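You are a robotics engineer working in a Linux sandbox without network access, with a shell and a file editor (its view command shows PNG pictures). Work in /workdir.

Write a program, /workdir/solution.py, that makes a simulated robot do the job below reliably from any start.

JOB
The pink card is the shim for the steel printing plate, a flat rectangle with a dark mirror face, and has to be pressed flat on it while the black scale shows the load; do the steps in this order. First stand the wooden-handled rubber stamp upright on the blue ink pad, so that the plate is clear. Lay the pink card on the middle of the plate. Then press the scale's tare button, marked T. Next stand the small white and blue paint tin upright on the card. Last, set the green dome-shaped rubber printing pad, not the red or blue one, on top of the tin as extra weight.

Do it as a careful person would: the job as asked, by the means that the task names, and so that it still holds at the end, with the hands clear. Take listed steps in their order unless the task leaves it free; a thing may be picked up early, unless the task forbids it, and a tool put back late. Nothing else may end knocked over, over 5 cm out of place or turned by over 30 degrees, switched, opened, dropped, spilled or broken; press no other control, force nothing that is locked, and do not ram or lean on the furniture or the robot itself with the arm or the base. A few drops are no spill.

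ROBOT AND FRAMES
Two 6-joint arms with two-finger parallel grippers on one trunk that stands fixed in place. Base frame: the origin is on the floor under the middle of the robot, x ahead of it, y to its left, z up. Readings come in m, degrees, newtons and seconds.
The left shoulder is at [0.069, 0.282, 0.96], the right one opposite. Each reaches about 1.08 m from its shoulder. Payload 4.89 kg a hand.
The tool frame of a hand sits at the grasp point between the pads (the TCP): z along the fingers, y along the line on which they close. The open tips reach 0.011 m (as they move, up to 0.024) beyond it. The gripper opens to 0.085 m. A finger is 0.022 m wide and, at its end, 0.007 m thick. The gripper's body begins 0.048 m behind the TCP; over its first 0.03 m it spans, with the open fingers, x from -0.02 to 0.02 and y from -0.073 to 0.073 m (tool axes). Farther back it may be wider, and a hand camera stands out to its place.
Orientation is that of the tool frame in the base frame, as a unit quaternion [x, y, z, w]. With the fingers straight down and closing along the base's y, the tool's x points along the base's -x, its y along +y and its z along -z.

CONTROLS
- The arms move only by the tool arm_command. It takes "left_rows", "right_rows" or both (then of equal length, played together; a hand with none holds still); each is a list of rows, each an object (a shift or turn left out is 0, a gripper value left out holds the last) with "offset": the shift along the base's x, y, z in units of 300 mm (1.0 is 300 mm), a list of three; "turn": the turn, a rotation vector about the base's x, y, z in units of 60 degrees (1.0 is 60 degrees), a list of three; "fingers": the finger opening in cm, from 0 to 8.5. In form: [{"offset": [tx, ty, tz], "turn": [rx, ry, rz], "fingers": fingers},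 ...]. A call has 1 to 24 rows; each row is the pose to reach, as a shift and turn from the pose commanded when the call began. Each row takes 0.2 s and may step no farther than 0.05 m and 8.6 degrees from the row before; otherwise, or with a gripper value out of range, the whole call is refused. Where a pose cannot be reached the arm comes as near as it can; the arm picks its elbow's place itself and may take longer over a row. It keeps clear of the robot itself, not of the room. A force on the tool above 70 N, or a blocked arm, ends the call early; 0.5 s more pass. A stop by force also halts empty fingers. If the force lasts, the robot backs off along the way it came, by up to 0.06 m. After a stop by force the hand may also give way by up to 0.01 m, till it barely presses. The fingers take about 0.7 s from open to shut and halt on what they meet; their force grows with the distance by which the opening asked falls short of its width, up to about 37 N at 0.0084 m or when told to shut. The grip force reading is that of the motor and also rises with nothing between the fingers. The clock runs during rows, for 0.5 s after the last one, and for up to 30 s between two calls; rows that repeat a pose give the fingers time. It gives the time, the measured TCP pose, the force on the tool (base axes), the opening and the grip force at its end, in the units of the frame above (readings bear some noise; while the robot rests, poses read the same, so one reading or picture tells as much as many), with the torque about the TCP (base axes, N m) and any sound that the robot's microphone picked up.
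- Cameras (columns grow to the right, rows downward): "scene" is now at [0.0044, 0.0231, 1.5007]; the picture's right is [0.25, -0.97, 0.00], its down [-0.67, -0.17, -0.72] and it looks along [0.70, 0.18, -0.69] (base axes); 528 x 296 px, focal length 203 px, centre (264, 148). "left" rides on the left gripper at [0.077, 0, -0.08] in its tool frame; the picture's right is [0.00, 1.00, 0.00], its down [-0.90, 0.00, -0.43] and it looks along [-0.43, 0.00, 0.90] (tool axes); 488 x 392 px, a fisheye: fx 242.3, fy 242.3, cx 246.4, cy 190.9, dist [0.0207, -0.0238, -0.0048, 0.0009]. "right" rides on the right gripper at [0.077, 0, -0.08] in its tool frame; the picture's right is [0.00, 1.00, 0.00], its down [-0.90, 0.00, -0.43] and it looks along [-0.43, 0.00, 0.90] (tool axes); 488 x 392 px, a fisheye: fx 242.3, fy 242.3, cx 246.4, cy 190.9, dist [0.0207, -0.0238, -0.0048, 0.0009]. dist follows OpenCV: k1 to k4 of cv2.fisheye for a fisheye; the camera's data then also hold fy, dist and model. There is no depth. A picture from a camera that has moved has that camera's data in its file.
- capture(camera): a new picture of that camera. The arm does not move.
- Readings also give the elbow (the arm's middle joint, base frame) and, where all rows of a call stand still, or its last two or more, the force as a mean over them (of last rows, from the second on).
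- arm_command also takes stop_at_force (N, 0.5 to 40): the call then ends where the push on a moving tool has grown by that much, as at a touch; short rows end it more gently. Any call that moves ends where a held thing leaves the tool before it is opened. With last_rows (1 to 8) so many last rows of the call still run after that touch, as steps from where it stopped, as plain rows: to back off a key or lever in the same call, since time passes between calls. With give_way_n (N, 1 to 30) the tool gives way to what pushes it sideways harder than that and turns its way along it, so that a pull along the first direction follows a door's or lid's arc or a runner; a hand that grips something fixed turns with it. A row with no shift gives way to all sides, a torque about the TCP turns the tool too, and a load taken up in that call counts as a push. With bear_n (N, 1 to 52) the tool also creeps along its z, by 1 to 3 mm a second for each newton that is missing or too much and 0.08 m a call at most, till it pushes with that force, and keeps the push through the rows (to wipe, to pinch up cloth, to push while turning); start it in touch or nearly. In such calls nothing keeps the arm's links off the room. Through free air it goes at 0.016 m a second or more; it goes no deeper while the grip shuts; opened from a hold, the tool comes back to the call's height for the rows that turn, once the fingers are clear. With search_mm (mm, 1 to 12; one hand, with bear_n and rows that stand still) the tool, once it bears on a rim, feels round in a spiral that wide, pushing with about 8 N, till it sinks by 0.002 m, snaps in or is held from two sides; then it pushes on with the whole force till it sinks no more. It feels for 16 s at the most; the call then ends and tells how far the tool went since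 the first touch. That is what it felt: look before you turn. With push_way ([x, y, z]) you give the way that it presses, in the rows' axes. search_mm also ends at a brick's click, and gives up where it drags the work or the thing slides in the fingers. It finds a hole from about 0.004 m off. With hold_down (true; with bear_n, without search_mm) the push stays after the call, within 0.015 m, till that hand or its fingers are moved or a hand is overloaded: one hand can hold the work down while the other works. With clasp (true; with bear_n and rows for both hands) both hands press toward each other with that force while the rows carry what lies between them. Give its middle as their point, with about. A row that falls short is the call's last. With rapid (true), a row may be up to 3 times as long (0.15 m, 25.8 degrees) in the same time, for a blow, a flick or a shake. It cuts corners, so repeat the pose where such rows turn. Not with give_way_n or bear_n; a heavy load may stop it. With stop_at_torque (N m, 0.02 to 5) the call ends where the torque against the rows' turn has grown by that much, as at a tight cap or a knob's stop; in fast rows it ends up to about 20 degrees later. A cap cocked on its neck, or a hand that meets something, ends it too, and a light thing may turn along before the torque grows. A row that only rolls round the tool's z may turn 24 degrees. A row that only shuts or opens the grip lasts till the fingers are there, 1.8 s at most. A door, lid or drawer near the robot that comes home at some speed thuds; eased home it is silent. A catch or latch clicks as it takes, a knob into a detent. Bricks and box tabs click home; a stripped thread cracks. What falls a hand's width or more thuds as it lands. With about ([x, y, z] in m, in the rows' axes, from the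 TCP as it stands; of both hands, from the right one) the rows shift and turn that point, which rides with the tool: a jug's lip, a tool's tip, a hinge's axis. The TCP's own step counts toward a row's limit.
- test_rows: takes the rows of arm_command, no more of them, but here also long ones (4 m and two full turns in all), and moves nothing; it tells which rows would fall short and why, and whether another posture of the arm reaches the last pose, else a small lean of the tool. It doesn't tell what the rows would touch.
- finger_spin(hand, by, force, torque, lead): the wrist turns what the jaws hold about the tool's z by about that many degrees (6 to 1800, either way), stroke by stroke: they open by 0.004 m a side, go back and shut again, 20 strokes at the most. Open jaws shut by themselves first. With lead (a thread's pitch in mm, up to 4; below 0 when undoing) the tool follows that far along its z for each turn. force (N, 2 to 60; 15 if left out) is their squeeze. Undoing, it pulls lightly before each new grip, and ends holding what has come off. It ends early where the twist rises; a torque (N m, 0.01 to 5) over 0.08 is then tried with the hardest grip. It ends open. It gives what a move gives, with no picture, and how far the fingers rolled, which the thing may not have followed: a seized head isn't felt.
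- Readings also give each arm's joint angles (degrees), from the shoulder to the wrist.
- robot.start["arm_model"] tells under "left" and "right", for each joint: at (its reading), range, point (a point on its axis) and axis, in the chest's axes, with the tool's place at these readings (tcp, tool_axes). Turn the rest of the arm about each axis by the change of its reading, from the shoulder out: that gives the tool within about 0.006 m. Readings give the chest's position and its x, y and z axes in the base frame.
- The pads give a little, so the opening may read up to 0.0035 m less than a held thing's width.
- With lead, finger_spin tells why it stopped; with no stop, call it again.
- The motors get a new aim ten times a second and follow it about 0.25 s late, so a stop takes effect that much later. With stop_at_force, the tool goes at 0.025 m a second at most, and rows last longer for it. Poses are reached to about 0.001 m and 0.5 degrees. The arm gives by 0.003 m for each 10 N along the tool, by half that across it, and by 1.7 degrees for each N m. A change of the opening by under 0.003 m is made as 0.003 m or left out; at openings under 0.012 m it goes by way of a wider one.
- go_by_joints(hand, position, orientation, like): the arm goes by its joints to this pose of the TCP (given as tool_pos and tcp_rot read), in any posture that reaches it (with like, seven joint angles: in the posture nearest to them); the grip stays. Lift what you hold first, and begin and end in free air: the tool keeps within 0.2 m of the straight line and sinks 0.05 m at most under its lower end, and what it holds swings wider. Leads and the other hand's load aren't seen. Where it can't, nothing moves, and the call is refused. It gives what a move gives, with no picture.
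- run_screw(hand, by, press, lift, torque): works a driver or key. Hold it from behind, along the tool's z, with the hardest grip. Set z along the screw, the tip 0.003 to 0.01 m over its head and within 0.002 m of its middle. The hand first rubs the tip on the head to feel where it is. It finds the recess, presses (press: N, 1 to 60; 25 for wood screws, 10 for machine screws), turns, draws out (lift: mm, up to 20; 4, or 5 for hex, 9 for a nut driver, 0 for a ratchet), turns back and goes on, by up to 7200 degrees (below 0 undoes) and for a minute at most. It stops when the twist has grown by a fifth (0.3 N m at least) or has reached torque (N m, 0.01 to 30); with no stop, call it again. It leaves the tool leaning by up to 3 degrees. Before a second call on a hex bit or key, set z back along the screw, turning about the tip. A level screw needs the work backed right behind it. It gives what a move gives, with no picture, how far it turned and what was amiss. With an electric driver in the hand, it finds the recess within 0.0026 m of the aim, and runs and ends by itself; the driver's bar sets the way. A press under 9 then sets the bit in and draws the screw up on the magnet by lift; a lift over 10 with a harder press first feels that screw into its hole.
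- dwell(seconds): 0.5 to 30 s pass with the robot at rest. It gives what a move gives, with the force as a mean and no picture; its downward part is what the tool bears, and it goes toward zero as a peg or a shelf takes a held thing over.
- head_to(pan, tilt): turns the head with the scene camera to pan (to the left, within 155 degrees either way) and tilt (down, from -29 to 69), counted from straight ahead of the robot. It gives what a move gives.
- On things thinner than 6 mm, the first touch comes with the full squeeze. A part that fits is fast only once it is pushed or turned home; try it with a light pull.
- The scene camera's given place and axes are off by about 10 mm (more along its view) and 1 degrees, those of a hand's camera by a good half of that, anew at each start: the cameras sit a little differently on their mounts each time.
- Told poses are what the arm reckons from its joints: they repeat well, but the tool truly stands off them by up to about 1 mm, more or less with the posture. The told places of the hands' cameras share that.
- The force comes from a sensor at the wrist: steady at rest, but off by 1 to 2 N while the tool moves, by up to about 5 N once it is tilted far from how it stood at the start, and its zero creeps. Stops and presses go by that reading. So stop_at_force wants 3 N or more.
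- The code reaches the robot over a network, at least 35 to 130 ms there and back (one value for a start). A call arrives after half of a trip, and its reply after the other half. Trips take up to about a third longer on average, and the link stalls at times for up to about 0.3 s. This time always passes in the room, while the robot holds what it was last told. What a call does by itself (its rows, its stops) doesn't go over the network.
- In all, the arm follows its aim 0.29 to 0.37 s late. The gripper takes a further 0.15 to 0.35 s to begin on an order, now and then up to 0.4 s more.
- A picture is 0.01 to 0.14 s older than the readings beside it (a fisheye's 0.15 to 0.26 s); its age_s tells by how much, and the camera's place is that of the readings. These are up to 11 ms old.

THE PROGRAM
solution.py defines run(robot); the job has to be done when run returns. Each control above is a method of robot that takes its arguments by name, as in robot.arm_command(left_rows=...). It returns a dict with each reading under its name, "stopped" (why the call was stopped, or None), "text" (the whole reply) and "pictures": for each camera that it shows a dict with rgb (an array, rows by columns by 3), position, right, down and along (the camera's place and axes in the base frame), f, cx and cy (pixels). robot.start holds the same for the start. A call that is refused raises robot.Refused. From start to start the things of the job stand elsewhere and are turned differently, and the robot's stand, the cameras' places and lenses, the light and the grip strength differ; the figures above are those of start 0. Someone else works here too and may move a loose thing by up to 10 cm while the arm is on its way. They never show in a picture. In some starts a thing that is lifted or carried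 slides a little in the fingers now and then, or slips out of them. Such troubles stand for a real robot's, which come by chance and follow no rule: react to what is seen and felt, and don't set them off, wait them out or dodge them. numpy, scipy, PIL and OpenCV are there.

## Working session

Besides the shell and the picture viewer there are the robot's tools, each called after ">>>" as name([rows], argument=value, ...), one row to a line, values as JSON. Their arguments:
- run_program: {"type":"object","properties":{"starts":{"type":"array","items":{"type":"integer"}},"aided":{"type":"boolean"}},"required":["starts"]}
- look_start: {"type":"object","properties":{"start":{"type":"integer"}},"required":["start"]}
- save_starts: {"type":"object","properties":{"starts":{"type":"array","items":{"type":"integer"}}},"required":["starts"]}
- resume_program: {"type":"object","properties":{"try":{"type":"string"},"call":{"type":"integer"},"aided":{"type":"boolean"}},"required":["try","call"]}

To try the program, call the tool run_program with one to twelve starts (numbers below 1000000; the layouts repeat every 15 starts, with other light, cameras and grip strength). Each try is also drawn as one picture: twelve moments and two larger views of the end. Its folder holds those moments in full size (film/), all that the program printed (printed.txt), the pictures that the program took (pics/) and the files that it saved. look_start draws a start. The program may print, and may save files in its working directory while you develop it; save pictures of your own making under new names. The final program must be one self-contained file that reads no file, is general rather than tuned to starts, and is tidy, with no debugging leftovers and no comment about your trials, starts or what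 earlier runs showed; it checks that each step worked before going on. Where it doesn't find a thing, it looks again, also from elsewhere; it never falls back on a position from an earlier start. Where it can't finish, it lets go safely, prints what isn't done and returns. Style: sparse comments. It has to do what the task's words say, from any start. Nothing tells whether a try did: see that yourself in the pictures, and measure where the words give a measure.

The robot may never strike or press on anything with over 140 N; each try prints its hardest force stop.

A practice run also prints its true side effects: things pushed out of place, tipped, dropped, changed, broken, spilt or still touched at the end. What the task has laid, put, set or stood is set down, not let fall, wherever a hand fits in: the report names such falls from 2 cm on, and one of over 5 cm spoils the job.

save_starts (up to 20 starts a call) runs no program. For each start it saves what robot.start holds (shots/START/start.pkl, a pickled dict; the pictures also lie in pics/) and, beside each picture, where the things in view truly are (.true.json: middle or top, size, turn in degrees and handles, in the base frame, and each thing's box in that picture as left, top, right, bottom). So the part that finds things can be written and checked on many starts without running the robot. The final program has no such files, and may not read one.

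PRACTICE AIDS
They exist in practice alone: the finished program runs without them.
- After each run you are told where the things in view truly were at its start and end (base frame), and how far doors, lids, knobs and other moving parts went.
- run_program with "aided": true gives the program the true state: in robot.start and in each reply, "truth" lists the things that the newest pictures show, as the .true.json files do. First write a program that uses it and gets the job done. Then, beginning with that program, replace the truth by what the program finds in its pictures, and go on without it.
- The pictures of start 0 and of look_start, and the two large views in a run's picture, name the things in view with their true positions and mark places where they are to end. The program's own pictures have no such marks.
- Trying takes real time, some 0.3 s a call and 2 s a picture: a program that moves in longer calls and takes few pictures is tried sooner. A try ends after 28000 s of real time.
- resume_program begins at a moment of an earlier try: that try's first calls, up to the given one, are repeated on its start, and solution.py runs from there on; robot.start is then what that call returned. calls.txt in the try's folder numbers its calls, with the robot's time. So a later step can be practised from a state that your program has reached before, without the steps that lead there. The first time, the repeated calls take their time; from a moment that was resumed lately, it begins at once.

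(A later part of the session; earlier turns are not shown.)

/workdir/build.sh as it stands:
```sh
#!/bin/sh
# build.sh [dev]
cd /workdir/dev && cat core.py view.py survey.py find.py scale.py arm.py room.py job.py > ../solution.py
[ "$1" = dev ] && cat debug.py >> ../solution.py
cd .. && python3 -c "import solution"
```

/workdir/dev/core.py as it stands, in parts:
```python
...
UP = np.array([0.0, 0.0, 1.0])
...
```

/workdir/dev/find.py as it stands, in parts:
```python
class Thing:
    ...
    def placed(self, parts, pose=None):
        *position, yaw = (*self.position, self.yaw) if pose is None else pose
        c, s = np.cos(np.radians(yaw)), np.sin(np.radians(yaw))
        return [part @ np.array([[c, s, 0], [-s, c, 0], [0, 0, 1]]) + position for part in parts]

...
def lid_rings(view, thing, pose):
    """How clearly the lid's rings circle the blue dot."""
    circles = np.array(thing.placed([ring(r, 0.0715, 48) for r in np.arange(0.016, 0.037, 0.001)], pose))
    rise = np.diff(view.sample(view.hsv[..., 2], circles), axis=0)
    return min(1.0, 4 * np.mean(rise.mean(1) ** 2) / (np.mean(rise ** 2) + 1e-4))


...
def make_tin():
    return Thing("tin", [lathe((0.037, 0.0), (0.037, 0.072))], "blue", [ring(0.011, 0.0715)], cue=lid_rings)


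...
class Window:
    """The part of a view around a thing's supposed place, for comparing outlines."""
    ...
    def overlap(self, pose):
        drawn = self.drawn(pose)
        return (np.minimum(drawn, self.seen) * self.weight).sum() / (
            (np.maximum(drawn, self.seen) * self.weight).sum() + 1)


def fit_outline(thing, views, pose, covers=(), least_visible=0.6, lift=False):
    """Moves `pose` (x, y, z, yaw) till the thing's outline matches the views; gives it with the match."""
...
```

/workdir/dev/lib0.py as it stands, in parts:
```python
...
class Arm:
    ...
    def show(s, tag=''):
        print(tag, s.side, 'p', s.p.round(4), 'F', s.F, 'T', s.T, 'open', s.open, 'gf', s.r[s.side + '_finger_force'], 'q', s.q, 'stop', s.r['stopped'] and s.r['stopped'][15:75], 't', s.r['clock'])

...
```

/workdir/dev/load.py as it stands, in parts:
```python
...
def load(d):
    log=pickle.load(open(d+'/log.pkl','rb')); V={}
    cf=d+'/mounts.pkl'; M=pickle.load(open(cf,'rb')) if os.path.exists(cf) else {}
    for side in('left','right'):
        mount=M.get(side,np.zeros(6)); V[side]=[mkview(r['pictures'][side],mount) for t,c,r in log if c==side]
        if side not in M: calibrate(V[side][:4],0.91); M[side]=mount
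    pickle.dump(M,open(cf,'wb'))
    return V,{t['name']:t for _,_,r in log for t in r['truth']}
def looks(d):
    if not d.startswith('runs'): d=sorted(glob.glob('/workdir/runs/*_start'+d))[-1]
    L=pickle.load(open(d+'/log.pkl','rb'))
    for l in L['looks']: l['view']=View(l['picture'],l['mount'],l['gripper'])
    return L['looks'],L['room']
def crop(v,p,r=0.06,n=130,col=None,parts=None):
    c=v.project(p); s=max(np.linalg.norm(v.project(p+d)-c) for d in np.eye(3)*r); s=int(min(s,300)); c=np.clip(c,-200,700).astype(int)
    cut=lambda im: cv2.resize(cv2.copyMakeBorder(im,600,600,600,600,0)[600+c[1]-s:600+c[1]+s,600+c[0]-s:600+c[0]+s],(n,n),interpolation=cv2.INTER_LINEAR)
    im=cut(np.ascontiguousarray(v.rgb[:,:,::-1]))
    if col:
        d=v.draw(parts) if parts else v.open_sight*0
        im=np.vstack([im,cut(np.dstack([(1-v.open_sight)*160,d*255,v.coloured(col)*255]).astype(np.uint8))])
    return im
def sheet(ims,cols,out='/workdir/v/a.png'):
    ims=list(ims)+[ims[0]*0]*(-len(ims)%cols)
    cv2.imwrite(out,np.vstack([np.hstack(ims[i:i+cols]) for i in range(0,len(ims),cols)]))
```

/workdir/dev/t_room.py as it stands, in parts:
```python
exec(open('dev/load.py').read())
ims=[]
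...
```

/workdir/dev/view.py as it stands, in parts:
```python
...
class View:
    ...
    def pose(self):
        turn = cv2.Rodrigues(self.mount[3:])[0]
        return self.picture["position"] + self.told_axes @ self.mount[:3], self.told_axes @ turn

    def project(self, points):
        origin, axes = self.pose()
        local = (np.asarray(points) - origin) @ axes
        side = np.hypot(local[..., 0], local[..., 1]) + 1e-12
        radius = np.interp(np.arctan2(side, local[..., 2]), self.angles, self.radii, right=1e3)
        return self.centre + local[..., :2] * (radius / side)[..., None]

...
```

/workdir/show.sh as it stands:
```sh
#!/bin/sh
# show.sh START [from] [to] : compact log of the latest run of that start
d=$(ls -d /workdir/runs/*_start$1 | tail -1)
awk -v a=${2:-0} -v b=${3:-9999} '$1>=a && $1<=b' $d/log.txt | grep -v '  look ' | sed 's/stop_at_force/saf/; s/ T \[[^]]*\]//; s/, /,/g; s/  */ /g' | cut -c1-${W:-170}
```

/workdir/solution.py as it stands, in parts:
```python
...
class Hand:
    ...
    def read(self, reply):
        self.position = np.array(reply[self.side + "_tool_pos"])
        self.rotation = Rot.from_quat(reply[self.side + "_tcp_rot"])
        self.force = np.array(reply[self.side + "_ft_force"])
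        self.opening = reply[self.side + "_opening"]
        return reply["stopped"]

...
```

```bash
cd /workdir; ./show.sh 54 30
```

```text
 30 42.2 SEE scale True [0.5495 0.0734 0.938 ] 0.2 err [-0.5 0.4] 0.2 true [0.55 0.073 0.933] tilt 0 1.9s
 30 42.2 SEE ink pad True [ 0.6696 -0.2063 0.91 ] 85.7 err [-0.4 1.7] -0.3 true [ 0.67 -0.208 0.924] tilt None 0.6s
 30 42.2 SEE card True [ 0.3652 -0.1257 0.91 ] 131.5 err [-0.8 -1.7] 0.5 true [ 0.366 -0.124 0.911] tilt 0 0.5s
 30 42.2 SEE stamp True [0.5498 0.0726 0.938 ] 92.3 err [-0.2 -0.4] 2.3 true [0.55 0.073 0.977] tilt 0 0.7s
 30 42.2 SEE tin True [0.6039 0.3688 0.91 ] 0.0 err [-0.1 -0.2] 0.0 true [0.604 0.369 0.946] tilt 0 0.2s
 30 42.2 SEE green pad True [0.3584 0.2391 0.91 ] 0.0 err [-1.6 0.1] 0.0 true [0.36 0.239 0.938] tilt 0 0.3s
 30 42.2 STAND stamp ink pad
 30 42.2 FIND ink pad
 31 64.7 cmd right 14 {} [0.6698,-0.206,1.0907] F [0.3,0.6,-0.2] op 0.0851 0.1 
 32 65.7 cmd right 1 {} [0.6696,-0.2072,1.0845] F [0.3,0.1,0.5] op 0.0851 0.2 
 33 65.7 SEE ink pad True [ 0.669 -0.207 0.91 ] 86.1 err [-1. 1.] 0.1 true [ 0.67 -0.208 0.924] tilt None 0.1s
 33 65.7 PICK stamp ink pad
 34 68.2 cmd right 3 {} [0.6695,-0.2071,1.0845] F [0.0,0.4,0.5] op 0.0653 0.1 
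 35 72.4 cmd right 17 {} [0.5498,0.073,1.0728] F [-0.1,-0.3,-0.3] op 0.0653 0.1 
 36 73.4 cmd right 1 {} [0.5498,0.073,1.0699] F [0.5,0.4,0.2] op 0.0653 0.0 
 37 73.4 SEE stamp True [0.5493 0.0738 0.938 ] 87.2 err [-0.7 0.8] -2.8 true [0.55 0.073 0.977] tilt 0 0.1s
 38 74.7 cmd right 1 {} [0.5496,0.0731,1.0496] F [0.2,0.2,0.3] op 0.0653 0.0 
 39 77.5 cmd right 10 {'saf': 5} [0.549,0.074,1.0005] F [0.4,0.1,-0.1] op 0.0653 0.0 
 40 77.5 SEE stamp True [0.5491 0.0741 0.938 ] 88.0 err [-0.9 1.1] -2.0 true [0.55 0.073 0.977] tilt 0 0.1s
 41 80.0 cmd right 3 {} [0.549,0.074,1.0008] F [0.1,0.5,0.5] op 0.0304 33.7 
 41 80.0 PUT right stamp ink pad
 42 81.1 cmd right 1 {} [0.5488,0.0741,1.0147] F [-0.1,0.0,-0.9] op 0.0304 34.2 
 43 85.1 cmd right 16 {} [0.6693,-0.2067,1.0116] F [0.2,0.6,-0.3] op 0.0304 33.9 
 44 85.1 SEE ink pad True [ 0.6664 -0.2088 0.91 ] 86.6 err [-3.6 -0.8] 0.6 true [ 0.67 -0.208 0.924] tilt None 0.1s
 45 87.0 cmd right 4 {'saf': 3} [0.669,-0.2074,0.9927] F [0.2,0.3,0.1] op 0.0307 33.6 
 46 89.1 cmd right 12 {'saf': 3} [0.6687,-0.2073,0.9868] F [0.1,0.5,1.4] op 0.0307 33.8 STOP stopped in row 7 (right hand): the force on the tool changed by as much as wa
 47 91.1 cmd right 3 {} [0.6687,-0.2073,0.9869] F [-0.1,0.4,0.2] op 0.0647 0.0 
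 48 92.7 cmd right 4 {} [0.6686,-0.2071,1.0564] F [-0.5,0.3,-0.3] op 0.0647 0.0 
 48 92.7 FIND stamp
 49 92.7 SEE stamp True [ 0.6693 -0.2057 0.924 ] 84.9 err [0.3 1.3] -3.1 true [ 0.669 -0.207 0.963] tilt 0 0.1s
 49 92.7 LAY_CARD
 49 92.7 FIND card
 50 95.0 cmd right 3 {} [0.6686,-0.207,1.0563] F [-0.1,1.1,-0.2] op 0.0848 0.0 
 51 99.2 cmd right 17 {} [0.3657,-0.126,1.0717] F [0.3,-0.2,0.2] op 0.0848 0.1 
 52 99.2 SEE card True [ 0.3658 -0.1228 0.91 ] 131.3 err [-0.2 1.2] 0.3 true [ 0.366 -0.124 0.911] tilt 0 0.1s
 52 99.2 SLIDE 
 53 102.2 cmd right 3 {} [0.3655,-0.1226,1.0425] F [0.3,0.3,0.5] op 0.0848 0.3 
 54 103.2 cmd right 1 {} [0.366,-0.1229,1.0124] F [0.2,0.4,-0.3] op 0.0848 0.1 
 55 103.2 SEE card True [ 0.3654 -0.1231 0.91 ] 131.3 err [-0.6 0.9] 0.3 true [ 0.366 -0.124 0.911] tilt 0 0.1s
 56 107.3 cmd right 8 {'saf': 5} [0.3652,-0.123,0.9373] F [0.3,0.0,-0.1] op 0.0848 0.1 
 57 107.3 SEE card True [ 0.3657 -0.1219 0.91 ] 131.4 err [-0.3 2.1] 0.4 true [ 0.366 -0.124 0.911] tilt 0 0.1s
 58 108.8 cmd right 2 {'saf': 3} [0.3651,-0.1222,0.9285] F [0.1,0.0,0.3] op 0.0848 0.1 
 59 110.8 cmd right 8 {'saf': 3} [0.3658,-0.1223,0.923] F [0.0,0.7,1.7] op 0.0851 0.0 STOP stopped in row 7 (right hand): the force on the tool changed by as much as was 
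 60 116.4 cmd right 24 {'bear_n': 9} [0.3363,-0.1262,0.9223] F [2.7,0.9,9.3] op 0.0861 3.1 
 61 118.0 cmd right 4 {'bear_n': 9} [0.3297,-0.1268,0.9224] F [2.4,0.7,9.8] op 0.0855 3.2 
 62 119.8 cmd right 5 {} [0.327,-0.1277,1.0187] F [-0.2,0.3,0.2] op 0.0848 0.2 
 62 119.8 FIND card
 63 119.8 SEE card True [ 0.3305 -0.1287 0.91 ] 159.9 err [-0.5 0.3] 0.9 true [ 0.331 -0.129 0.911] tilt 0 0.1s
 63 119.8 PINCH left
 64 125.8 cmd right 24 {} [0.4097,-0.5629,1.1586] F [0.1,0.6,0.3] op 0.0848 0.1 
 65 127.2 cmd right 3 {} [0.4203,-0.6204,1.1696] F [0.1,-0.2,-0.3] op 0.0848 0.0 
 66 129.4 cmd left 3 {} [0.4202,0.6198,1.1698] F [-1.0,0.1,-0.1] op 0.03 0.1 
 67 135.1 cmd left 24 {} [0.3169,0.1721,1.0716] F [1.4,1.2,-0.9] op 0.03 0.0 
 68 138.7 cmd left 14 {} [0.2544,-0.1009,1.009] F [3.2,1.0,-1.6] op 0.03 0.0 
 69 139.7 cmd left 1 {} [0.2546,-0.1014,1.005] F [2.8,0.4,-1.1] op 0.03 0.0 
 70 139.7 SEE card True [ 0.3317 -0.1274 0.91 ] 159.6 err [0.7 1.6] 0.6 true [ 0.331 -0.129 0.911] tilt 0 0.1s
 71 141.9 cmd left 6 {} [0.2296,-0.0895,0.9153] F [3.9,1.2,-1.8] op 0.03 0.1 
 72 144.7 cmd left 10 {'saf': 5} [0.2722,-0.1051,0.9154] F [3.2,0.8,-2.7] op 0.03 0.1 
 73 146.5 cmd left 3 {} [0.2721,-0.1051,0.9155] F [3.2,1.3,-2.8] op 0.0132 0.1 
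 74 149.3 cmd left 10 {} [0.2799,-0.1074,0.96] F [3.6,1.3,-2.5] op 0.0132 0.0 
 75 151.3 cmd left 3 {} [0.2798,-0.1074,0.96] F [3.9,1.1,-2.7] op 0.0023 33.6 
 75 151.3 LAY left
 76 152.4 cmd left 1 {} [0.2798,-0.1075,0.9719] F [4.3,1.0,-2.9] op 0.0023 33.1 
 77 156.4 cmd left 16 {} [0.5299,0.0735,1.0572] F [3.4,1.1,-1.9] op 0.0023 33.8 
 78 156.4 SEE scale True [0.5493 0.0739 0.938 ] 0.1 err [-0.7 0.9] 0.1 true [0.55 0.073 0.933] tilt 0 0.4s
 79 159.9 cmd left 10 {'saf': 3} [0.5311,0.0733,1.0391] F [3.2,1.3,-1.2] op 0.0023 34.1 
 80 161.8 cmd left 2 {} [0.5354,0.0734,1.0404] F [3.0,1.1,-1.5] op 0.0129 0.0 
 81 165.7 cmd left 16 {} [0.5002,0.0741,0.975] F [3.4,1.1,-0.5] op 0.0347 0.1 
 82 168.5 cmd left 10 {} [0.4719,0.0737,0.9754] F [4.0,1.3,-1.4] op 0.0347 0.0 
 83 170.3 cmd left 5 {} [0.4719,0.0739,1.0652] F [3.5,1.1,-1.5] op 0.0347 0.1 
 83 170.3 FIND card
 84 170.3 SEE card True [0.5592 0.0713 0.938 ] -0.1 err [0.2 1.3] -0.1 true [0.559 0.07 0.939] tilt 0 0.1s
 84 170.3 FIND scale
 85 170.3 SEE scale True [0.5494 0.0741 0.938 ] 0.0 err [-0.6 1.1] 0.0 true [0.55 0.073 0.933] tilt 0 0.4s
 85 170.3 SLIDE 
 86 173.8 cmd left 3 {} [0.472,0.0739,1.065] F [3.0,1.7,-1.3] op 0.0848 0.1 
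 87 179.4 cmd left 24 {} [0.5256,0.0724,1.0507] F [-1.0,0.5,-1.1] op 0.0848 0.0 
 88 183.0 cmd left 14 {} [0.5597,0.0715,1.0413] F [-0.5,0.0,-0.3] op 0.0848 0.1 
 89 183.0 SEE card True [0.5595 0.0694 0.938 ] 0.1 err [ 0.5 -0.6] 0.1 true [0.559 0.07 0.939] tilt 0 0.1s
 90 187.1 cmd left 8 {'saf': 5} [0.5597,0.0693,0.965] F [0.0,-0.2,-0.3] op 0.0848 0.1 
 91 187.1 SEE card True [0.5591 0.0694 0.938 ] 0.3 err [ 0.1 -0.6] 0.3 true [0.559 0.07 0.939] tilt 0 0.2s
 92 188.7 cmd left 2 {'saf': 3} [0.5589,0.0692,0.9569] F [-0.1,0.4,-0.6] op 0.0848 0.0 
 93 190.8 cmd left 8 {'saf': 3} [0.559,0.0691,0.9512] F [0.3,0.2,-0.3] op 0.0851 0.9 STOP stopped in row 7 (left hand): the force on the tool changed by as much as was as
 94 193.2 cmd left 8 {'bear_n': 9} [0.5509,0.0736,0.9504] F [1.9,-0.4,8.0] op 0.0861 3.1 
 95 194.9 cmd left 5 {} [0.5492,0.0745,1.0466] F [0.0,0.5,-0.6] op 0.0848 0.1 
 95 194.9 FIND card
 96 194.9 SEE card True [0.5515 0.0745 0.938 ] -0.3 err [ 0.5 -0.5] -0.3 true [0.551 0.075 0.939] tilt 0 0.1s
 96 194.9 FIND scale
 97 194.9 SEE scale True [0.55 0.0736 0.938 ] -0.0 err [-0. 0.6] -0.0 true [0.55 0.073 0.933] tilt 0 0.5s
 97 194.9 TARE
 98 198.2 cmd left 3 {} [0.5492,0.0745,1.0463] F [-0.3,0.1,-1.0] op 0.0 25.2 
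 99 200.7 cmd left 8 {} [0.4418,0.0184,1.0278] F [0.3,0.4,-0.6] op 0.0 25.1 
100 201.7 cmd left 1 {} [0.4421,0.0185,1.0237] F [0.0,0.6,-0.6] op 0.0 25.4 
101 201.7 SEE scale True [0.5506 0.073 0.938 ] -0.2 err [ 0.6 -0. ] -0.2 true [0.55 0.073 0.933] tilt 0 0.5s
102 205.7 cmd left 13 {'saf': 4} [0.4422,0.0182,0.9608] F [-0.2,0.0,-0.9] op 0.0 25.0 
103 208.1 cmd left 9 {'saf': 4} [0.4422,0.0188,0.9528] F [-0.4,-0.1,1.5] op 0.0 30.3 STOP stopped in row 9 (left hand): the force on the tool changed by as much as was as
104 209.7 cmd left 4 {} [0.4414,0.019,1.0234] F [0.4,0.2,-0.9] op 0.0 25.6 
105 209.7 STAND tin card
105 209.7 FIND card
106 209.7 SEE card True [0.5532 0.0756 0.938 ] -0.4 err [2.2 0.6] -0.4 true [0.551 0.075 0.939] tilt 0 0.1s
106 209.7 PICK tin card
107 213.1 cmd left 3 {} [0.4415,0.019,1.0232] F [0.2,0.1,-0.6] op 0.0851 0.1 
108 218.1 cmd left 21 {} [0.6047,0.3691,1.0335] F [-0.1,-0.4,-0.3] op 0.0851 0.0 
109 219.1 cmd left 1 {} [0.604,0.3685,1.025] F [0.1,0.1,0.0] op 0.0851 0.0 
110 219.1 SEE tin True [0.6037 0.3688 0.91 ] 0.0 err [-0.3 -0.2] 0.0 true [0.604 0.369 0.946] tilt 0 0.0s
111 220.3 cmd left 1 {} [0.6031,0.3683,1.0045] F [-0.2,0.6,-0.4] op 0.0851 0.1 
112 223.1 cmd left 10 {'saf': 5} [0.6036,0.3689,0.9554] F [0.5,0.0,-0.6] op 0.0851 0.0 
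113 223.1 SEE tin False [0.6037 0.3688 0.91 ] 0.0 err [-0.3 -0.2] 0.0 true [0.604 0.369 0.946] tilt 0 0.1s
113 223.1 RAISED in pick Setback('the tin is not where it was')
113 223.1 LET_GO
113 223.1 FIND tin
114 223.1 SEE tin False [0.6037 0.3688 0.91 ] 0.0 err [-0.3 -0.2] 0.0 true [0.604 0.369 0.946] tilt 0 0.1s
115 225.6 cmd left 4 {} [0.6037,0.3688,1.0885] F [0.2,0.4,-0.5] op 0.0851 0.1 
116 227.0 cmd left 3 {} [0.6036,0.3687,1.1422] F [-1.0,-0.1,-0.4] op 0.0851 0.0 
117 227.0 SEE tin True [0.6045 0.3688 0.91 ] 0.0 err [ 0.5 -0.2] 0.0 true [0.604 0.369 0.946] tilt 0 0.0s
117 227.0 PICK tin card
118 229.3 cmd left 4 {} [0.605,0.3692,1.0885] F [-0.2,0.4,-0.1] op 0.0851 0.1 
119 230.5 cmd left 2 {} [0.6048,0.3692,1.0258] F [-0.3,0.4,-0.1] op 0.0851 0.1 
120 230.5 SEE tin True [0.604 0.3693 0.91 ] 0.0 err [0. 0.3] 0.0 true [0.604 0.369 0.946] tilt 0 0.1s
121 231.8 cmd left 1 {} [0.6035,0.3693,1.0048] F [-0.2,-0.1,-0.4] op 0.0851 0.1 
122 234.6 cmd left 10 {'saf': 5} [0.6039,0.3688,0.9548] F [-0.1,0.0,-0.7] op 0.0851 0.1 
123 234.6 SEE tin False [0.604 0.3693 0.91 ] 0.0 err [0. 0.3] 0.0 true [0.604 0.369 0.946] tilt 0 0.1s
123 234.6 RAISED in pick Setback('the tin is not where it was')
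123 234.6 LET_GO
123 234.6 FIND tin
124 234.6 SEE tin True [0.6036 0.3694 0.91 ] 0.0 err [-0.4 0.4] 0.0 true [0.604 0.369 0.946] tilt 0 0.1s
124 234.6 PICK tin card
125 236.8 cmd left 2 {} [0.6034,0.3689,1.0331] F [-0.3,0.6,-0.9] op 0.0851 0.1 
126 237.8 cmd left 1 {} [0.6041,0.3695,1.0333] F [-0.1,0.5,-1.1] op 0.0851 0.1 
127 238.8 cmd left 1 {} [0.604,0.3697,1.0249] F [0.1,0.7,0.0] op 0.0851 0.1 
128 238.8 SEE tin True [0.6039 0.3695 0.91 ] 0.0 err [-0.1 0.5] 0.0 true [0.604 0.369 0.946] tilt 0 0.1s
129 240.0 cmd left 1 {} [0.6038,0.3692,1.0047] F [-0.1,0.9,-0.5] op 0.0851 0.0 
130 242.8 cmd left 10 {'saf': 5} [0.6038,0.3695,0.955] F [-0.7,-0.5,0.1] op 0.0851 0.0 
131 242.8 SEE tin True [0.604 0.3692 0.91 ] 0.0 err [0. 0.2] 0.0 true [0.604 0.369 0.946] tilt 0 0.1s
132 245.1 cmd left 3 {} [0.6039,0.3695,0.9551] F [0.8,0.6,0.8] op 0.0736 39.8 
132 245.1 PUT left tin card
133 246.3 cmd left 1 {} [0.6035,0.3692,0.969] F [0.2,1.1,-3.6] op 0.0736 39.9 
134 250.3 cmd left 16 {} [0.5531,0.0754,1.0096] F [-0.2,0.3,-4.2] op 0.0733 39.8 
135 250.3 SEE card True [0.5509 0.0753 0.938 ] -0.7 err [-0.1 0.3] -0.7 true [0.551 0.075 0.939] tilt 0 0.1s
136 252.2 cmd left 4 {'saf': 3} [0.5533,0.0764,0.9904] F [-0.1,1.1,-2.8] op 0.0733 39.5 
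137 253.6 cmd left 12 {'saf': 3} [0.5532,0.0765,0.9882] F [0.2,0.8,-2.3] op 0.0733 39.6 STOP stopped in row 4 (left hand): the force on the tool changed by as much as was
138 255.4 cmd left 3 {} [0.5532,0.0765,0.9882] F [0.2,1.0,0.1] op 0.0851 0.1 
139 257.0 cmd left 4 {} [0.5529,0.0766,1.0588] F [-0.2,-0.1,-1.1] op 0.0851 0.1 
139 257.0 FIND tin
140 257.0 SEE tin True [0.554 0.077 0.9395] -0.0 err [1. 1.] 0.0 true [0.553 0.076 0.976] tilt 0 0.0s
140 257.0 STAND green pad tin
140 257.0 FIND tin
141 257.0 SEE tin True [0.554 0.077 0.9395] -0.0 err [1. 1.] 0.0 true [0.553 0.076 0.976] tilt 0 0.0s
141 257.0 PICK green pad tin
142 263.5 cmd left 24 {} [0.4444,0.5231,1.1538] F [0.1,-1.0,-1.0] op 0.0851 0.1 
143 265.3 cmd left 5 {} [0.4199,0.62,1.1703] F [0.4,0.4,-0.5] op 0.0851 0.1 
144 271.2 cmd right 24 {} [0.3874,-0.1707,1.0892] F [0.3,-0.1,-0.1] op 0.0848 0.1 
145 276.2 cmd right 21 {} [0.3588,0.239,1.0168] F [-0.4,-0.1,0.6] op 0.0848 0.0 
146 277.2 cmd right 1 {} [0.3587,0.2389,1.0074] F [0.4,0.5,0.0] op 0.0848 0.0 
147 277.2 SEE green pad True [0.4368 0.2093 0.91 ] 0.0 err [-0.2 0.3] 0.0 true [0.437 0.209 0.938] tilt 0 0.0s
147 277.2 RAISED in pick Setback('the green pad has moved')
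147 277.2 LET_GO
147 277.2 FIND green pad
148 277.2 SEE green pad True [0.4369 0.2093 0.91 ] 0.0 err [-0.1 0.3] 0.0 true [0.437 0.209 0.938] tilt 0 0.0s
148 277.2 PICK green pad tin
149 280.4 cmd right 7 {} [0.4364,0.2098,1.018] F [0.1,0.4,0.0] op 0.0848 0.1 
150 281.4 cmd right 1 {} [0.4372,0.2088,1.0075] F [0.1,0.3,0.6] op 0.0848 0.0 
151 281.4 SEE green pad True [0.4371 0.2082 0.91 ] 0.0 err [ 0.1 -0.8] 0.0 true [0.437 0.209 0.938] tilt 0 0.0s
152 282.6 cmd right 1 {} [0.4376,0.208,0.9879] F [-0.3,0.5,0.1] op 0.0848 0.1 
153 285.4 cmd right 10 {'saf': 5} [0.4366,0.2086,0.9381] F [0.2,0.5,0.5] op 0.0848 0.1 
154 285.4 SEE green pad True [0.4359 0.2083 0.91 ] 0.0 err [-1.1 -0.7] 0.0 true [0.437 0.209 0.938] tilt 0 0.1s
155 287.6 cmd right 3 {} [0.4369,0.2082,0.9402] F [0.7,-0.3,4.6] op 0.0521 34.5 
155 287.6 PUT right green pad tin
156 289.1 cmd right 2 {} [0.4369,0.2083,0.9868] F [-0.1,0.4,-1.2] op 0.0515 33.4 
157 292.2 cmd right 12 {} [0.5546,0.0772,1.0666] F [0.1,0.5,-1.4] op 0.0508 38.6 
158 292.2 SEE tin False [0.554 0.077 0.9395] -0.0 err [1. 1.] 0.0 true [0.553 0.076 0.976] tilt 0 0.0s
159 294.1 cmd right 4 {'saf': 3} [0.5551,0.0764,1.0479] F [0.0,0.2,-1.1] op 0.0508 38.0 
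160 296.0 cmd right 13 {'saf': 3} [0.5552,0.0768,1.0429] F [0.5,0.3,0.8] op 0.0508 38.1 STOP stopped in row 6 (right hand): the force on the tool changed by as much as wa
161 298.0 cmd right 3 {} [0.5552,0.0768,1.043] F [0.3,0.3,0.4] op 0.0851 0.1 
162 299.6 cmd right 4 {} [0.5552,0.0766,1.1128] F [-0.1,-0.2,-0.2] op 0.0851 0.1 
162 299.6 FIND green pad
163 299.6 SEE green pad True [0.5531 0.0767 1.0115] 0.5 err [ 0.1 -0.3] 0.0 true [0.553 0.077 1.04 ] tilt 0 0.0s
164 305.5 cmd right 24 {} [0.4688,-0.368,1.1513] F [0.4,0.3,-0.8] op 0.0851 0.0 
165 308.9 cmd right 13 {} [0.4199,-0.62,1.1702] F [0.2,1.0,0.0] op 0.0851 0.1 
```

```bash
cd /workdir
grep -A1 "^46 \|^103 " runs/009_start54/log.txt | head -3; grep "^103 " runs/009_start54/log.txt | cut -c150-700
cat > dev/t1.py <<'EOF'
exec(open('dev/load.py').read())
L,R=looks(sys.argv[1]); want=list(map(int,sys.argv[2:]))
ims=[]
for l in L:
    if l['n'] in want:
        im=np.ascontiguousarray(l['view'].rgb[:,:,::-1]); cv2.putText(im,str(l['n']),(4,18),0,0.6,(0,255,255),2); ims.append(cv2.resize(im,None,fx=0.8,fy=0.8,interpolation=cv2.INTER_AREA))
sheet(ims,4)
EOF
python3 dev/t1.py 54 40 44 70 78 84 101 105 113 135 154 158 163
```

```text
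103 208.1   cmd left 9 {'stop_at_force': 4} [0.4422, 0.0188, 0.9528] F [-0.4, -0.1, 1.5] T [-0.01, -0.07, 0.02] op 0.0 30.3 STOP stopped in row 9 (left hand): the force on the tool changed by as much as was asked; the commanded pose now lies on the row's line, as far along as the tool got heard: click
104 209.7   cmd left 4 {} [0.4414, 0.019, 1.0234] F [0.4, 0.2, -0.9] T [-0.01, 0.06, 0.01] op 0.0 25.6 
ft hand): the force on the tool changed by as much as was asked; the commanded pose now lies on the row's line, as far along as the tool got heard: click
```

View /workdir/v/a.png

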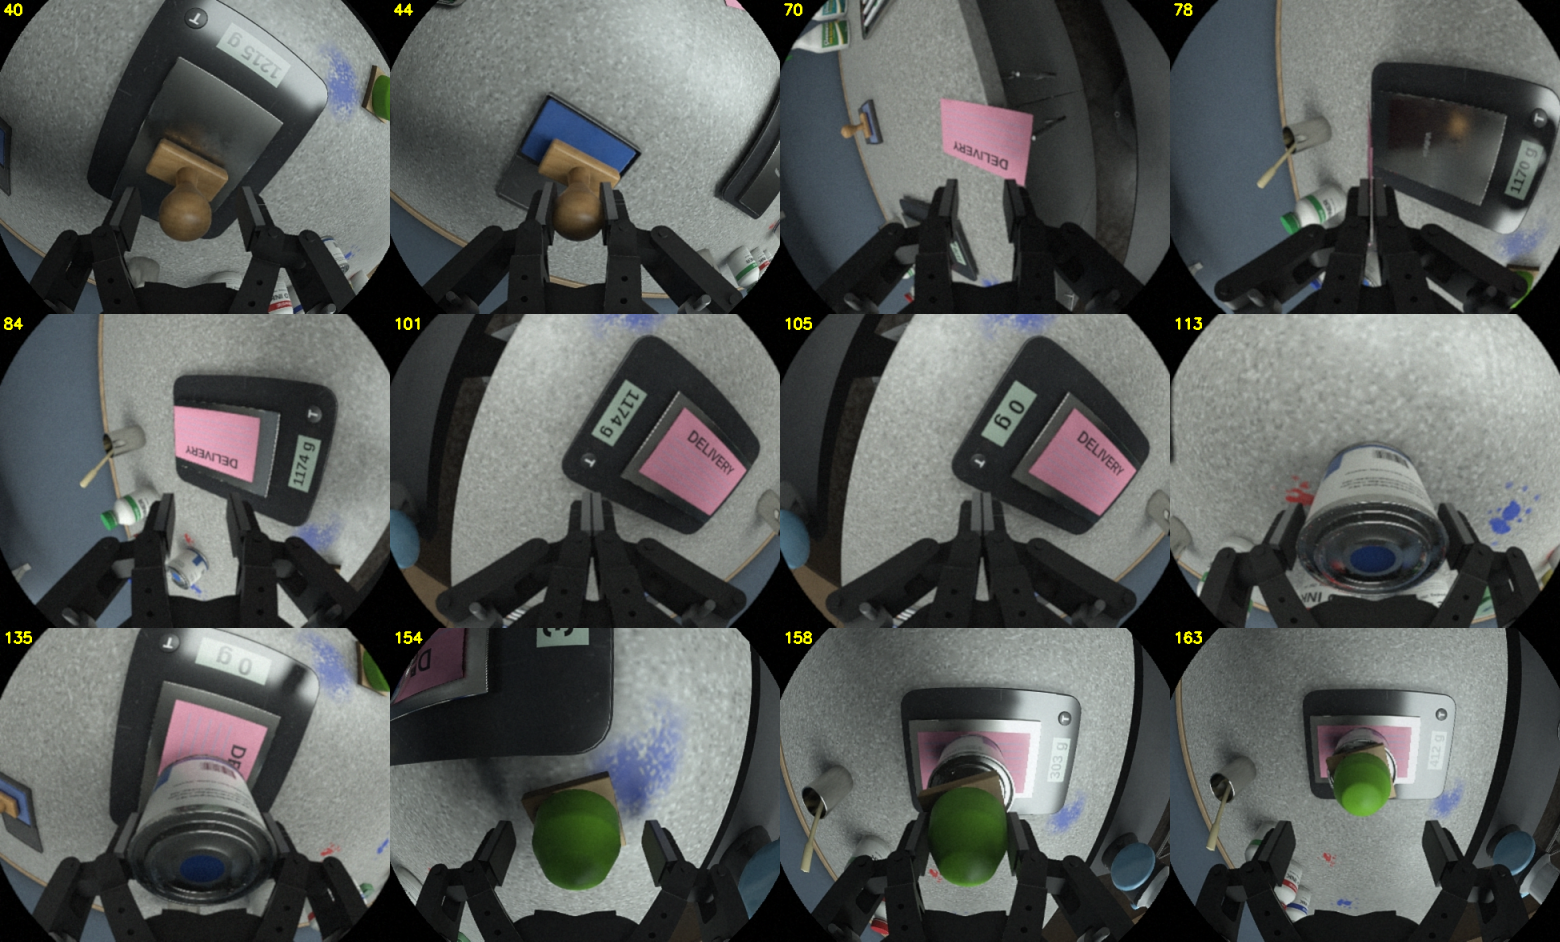

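```bash
cd /workdir && cat > dev/t2.py <<'EOF'
exec(open('dev/load.py').read())
L,R=looks('54'); th=make_tin(); ims=[]
for l in L:
    if l['n'] in (110,113,123,131,135):
        v=l['view']; t=l['truth']['small enamel tin']; pose=np.r_[t['centre'],0]-[0,0,0.036,0]
        w=Window(v,th,pose,()); c=v.project(pose[:3]+0.0715*UP).astype(int)
        print(l['n'],pose,v.hsv[c[1],c[0]],w.visible,w.overlap(pose),lid_rings(v,th,pose),fit_outline(th,[v],pose),fit_outline(th,[v],pose,lift=True))
        ims.append(crop(v,pose[:3]+0.0715*UP,0.04,220,'blue',th.placed(th.marks,pose)))
sheet(ims,5)
EOF
python3 dev/t2.py
```

```text
110 [0.604 0.369 0.91  0.   ] [219.6583   0.7166   0.7702] 0.99767077 0.926392 1.0 (array([0.6037, 0.3688, 0.91  , 0.    ]), np.float32(0.9388529)) (array([0.6014, 0.368 , 0.9141, 0.    ]), np.float32(0.96362865))
113 [0.604 0.369 0.91  0.   ] [223.3585   0.671    0.4584] 0.9783278 0.95207036 0.6258071 (array([0.604 , 0.3693, 0.91  , 0.    ]), np.float32(0.60641026)) (array([0.6031, 0.3691, 0.9109, 0.    ]), np.float32(0.5933486))
123 [0.604 0.369 0.91  0.   ] [224.9512   0.6385   0.4336] 0.94618756 0.935381 0.64951366 (array([0.6035, 0.3694, 0.91  , 0.    ]), np.float32(0.63750446)) (array([0.6031, 0.3693, 0.9104, 0.    ]), np.float32(0.6313954))
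131 [0.604 0.369 0.91  0.   ] [223.0687   0.7055   0.439 ] 0.97034115 0.95522285 0.7185055 (array([0.604 , 0.3692, 0.91  , 0.    ]), np.float32(0.6795852)) (array([0.6037, 0.3691, 0.9103, 0.    ]), np.float32(0.6685901))
135 [0.553 0.075 0.962 0.   ] [223.1432   0.681    0.3956] 0.9570345 0.94600093 0.6660866 (array([0.5526, 0.0754, 0.962 , 0.    ]), np.float32(0.62733024)) (array([0.5532, 0.0755, 0.9615, 0.    ]), np.float32(0.639219))
```

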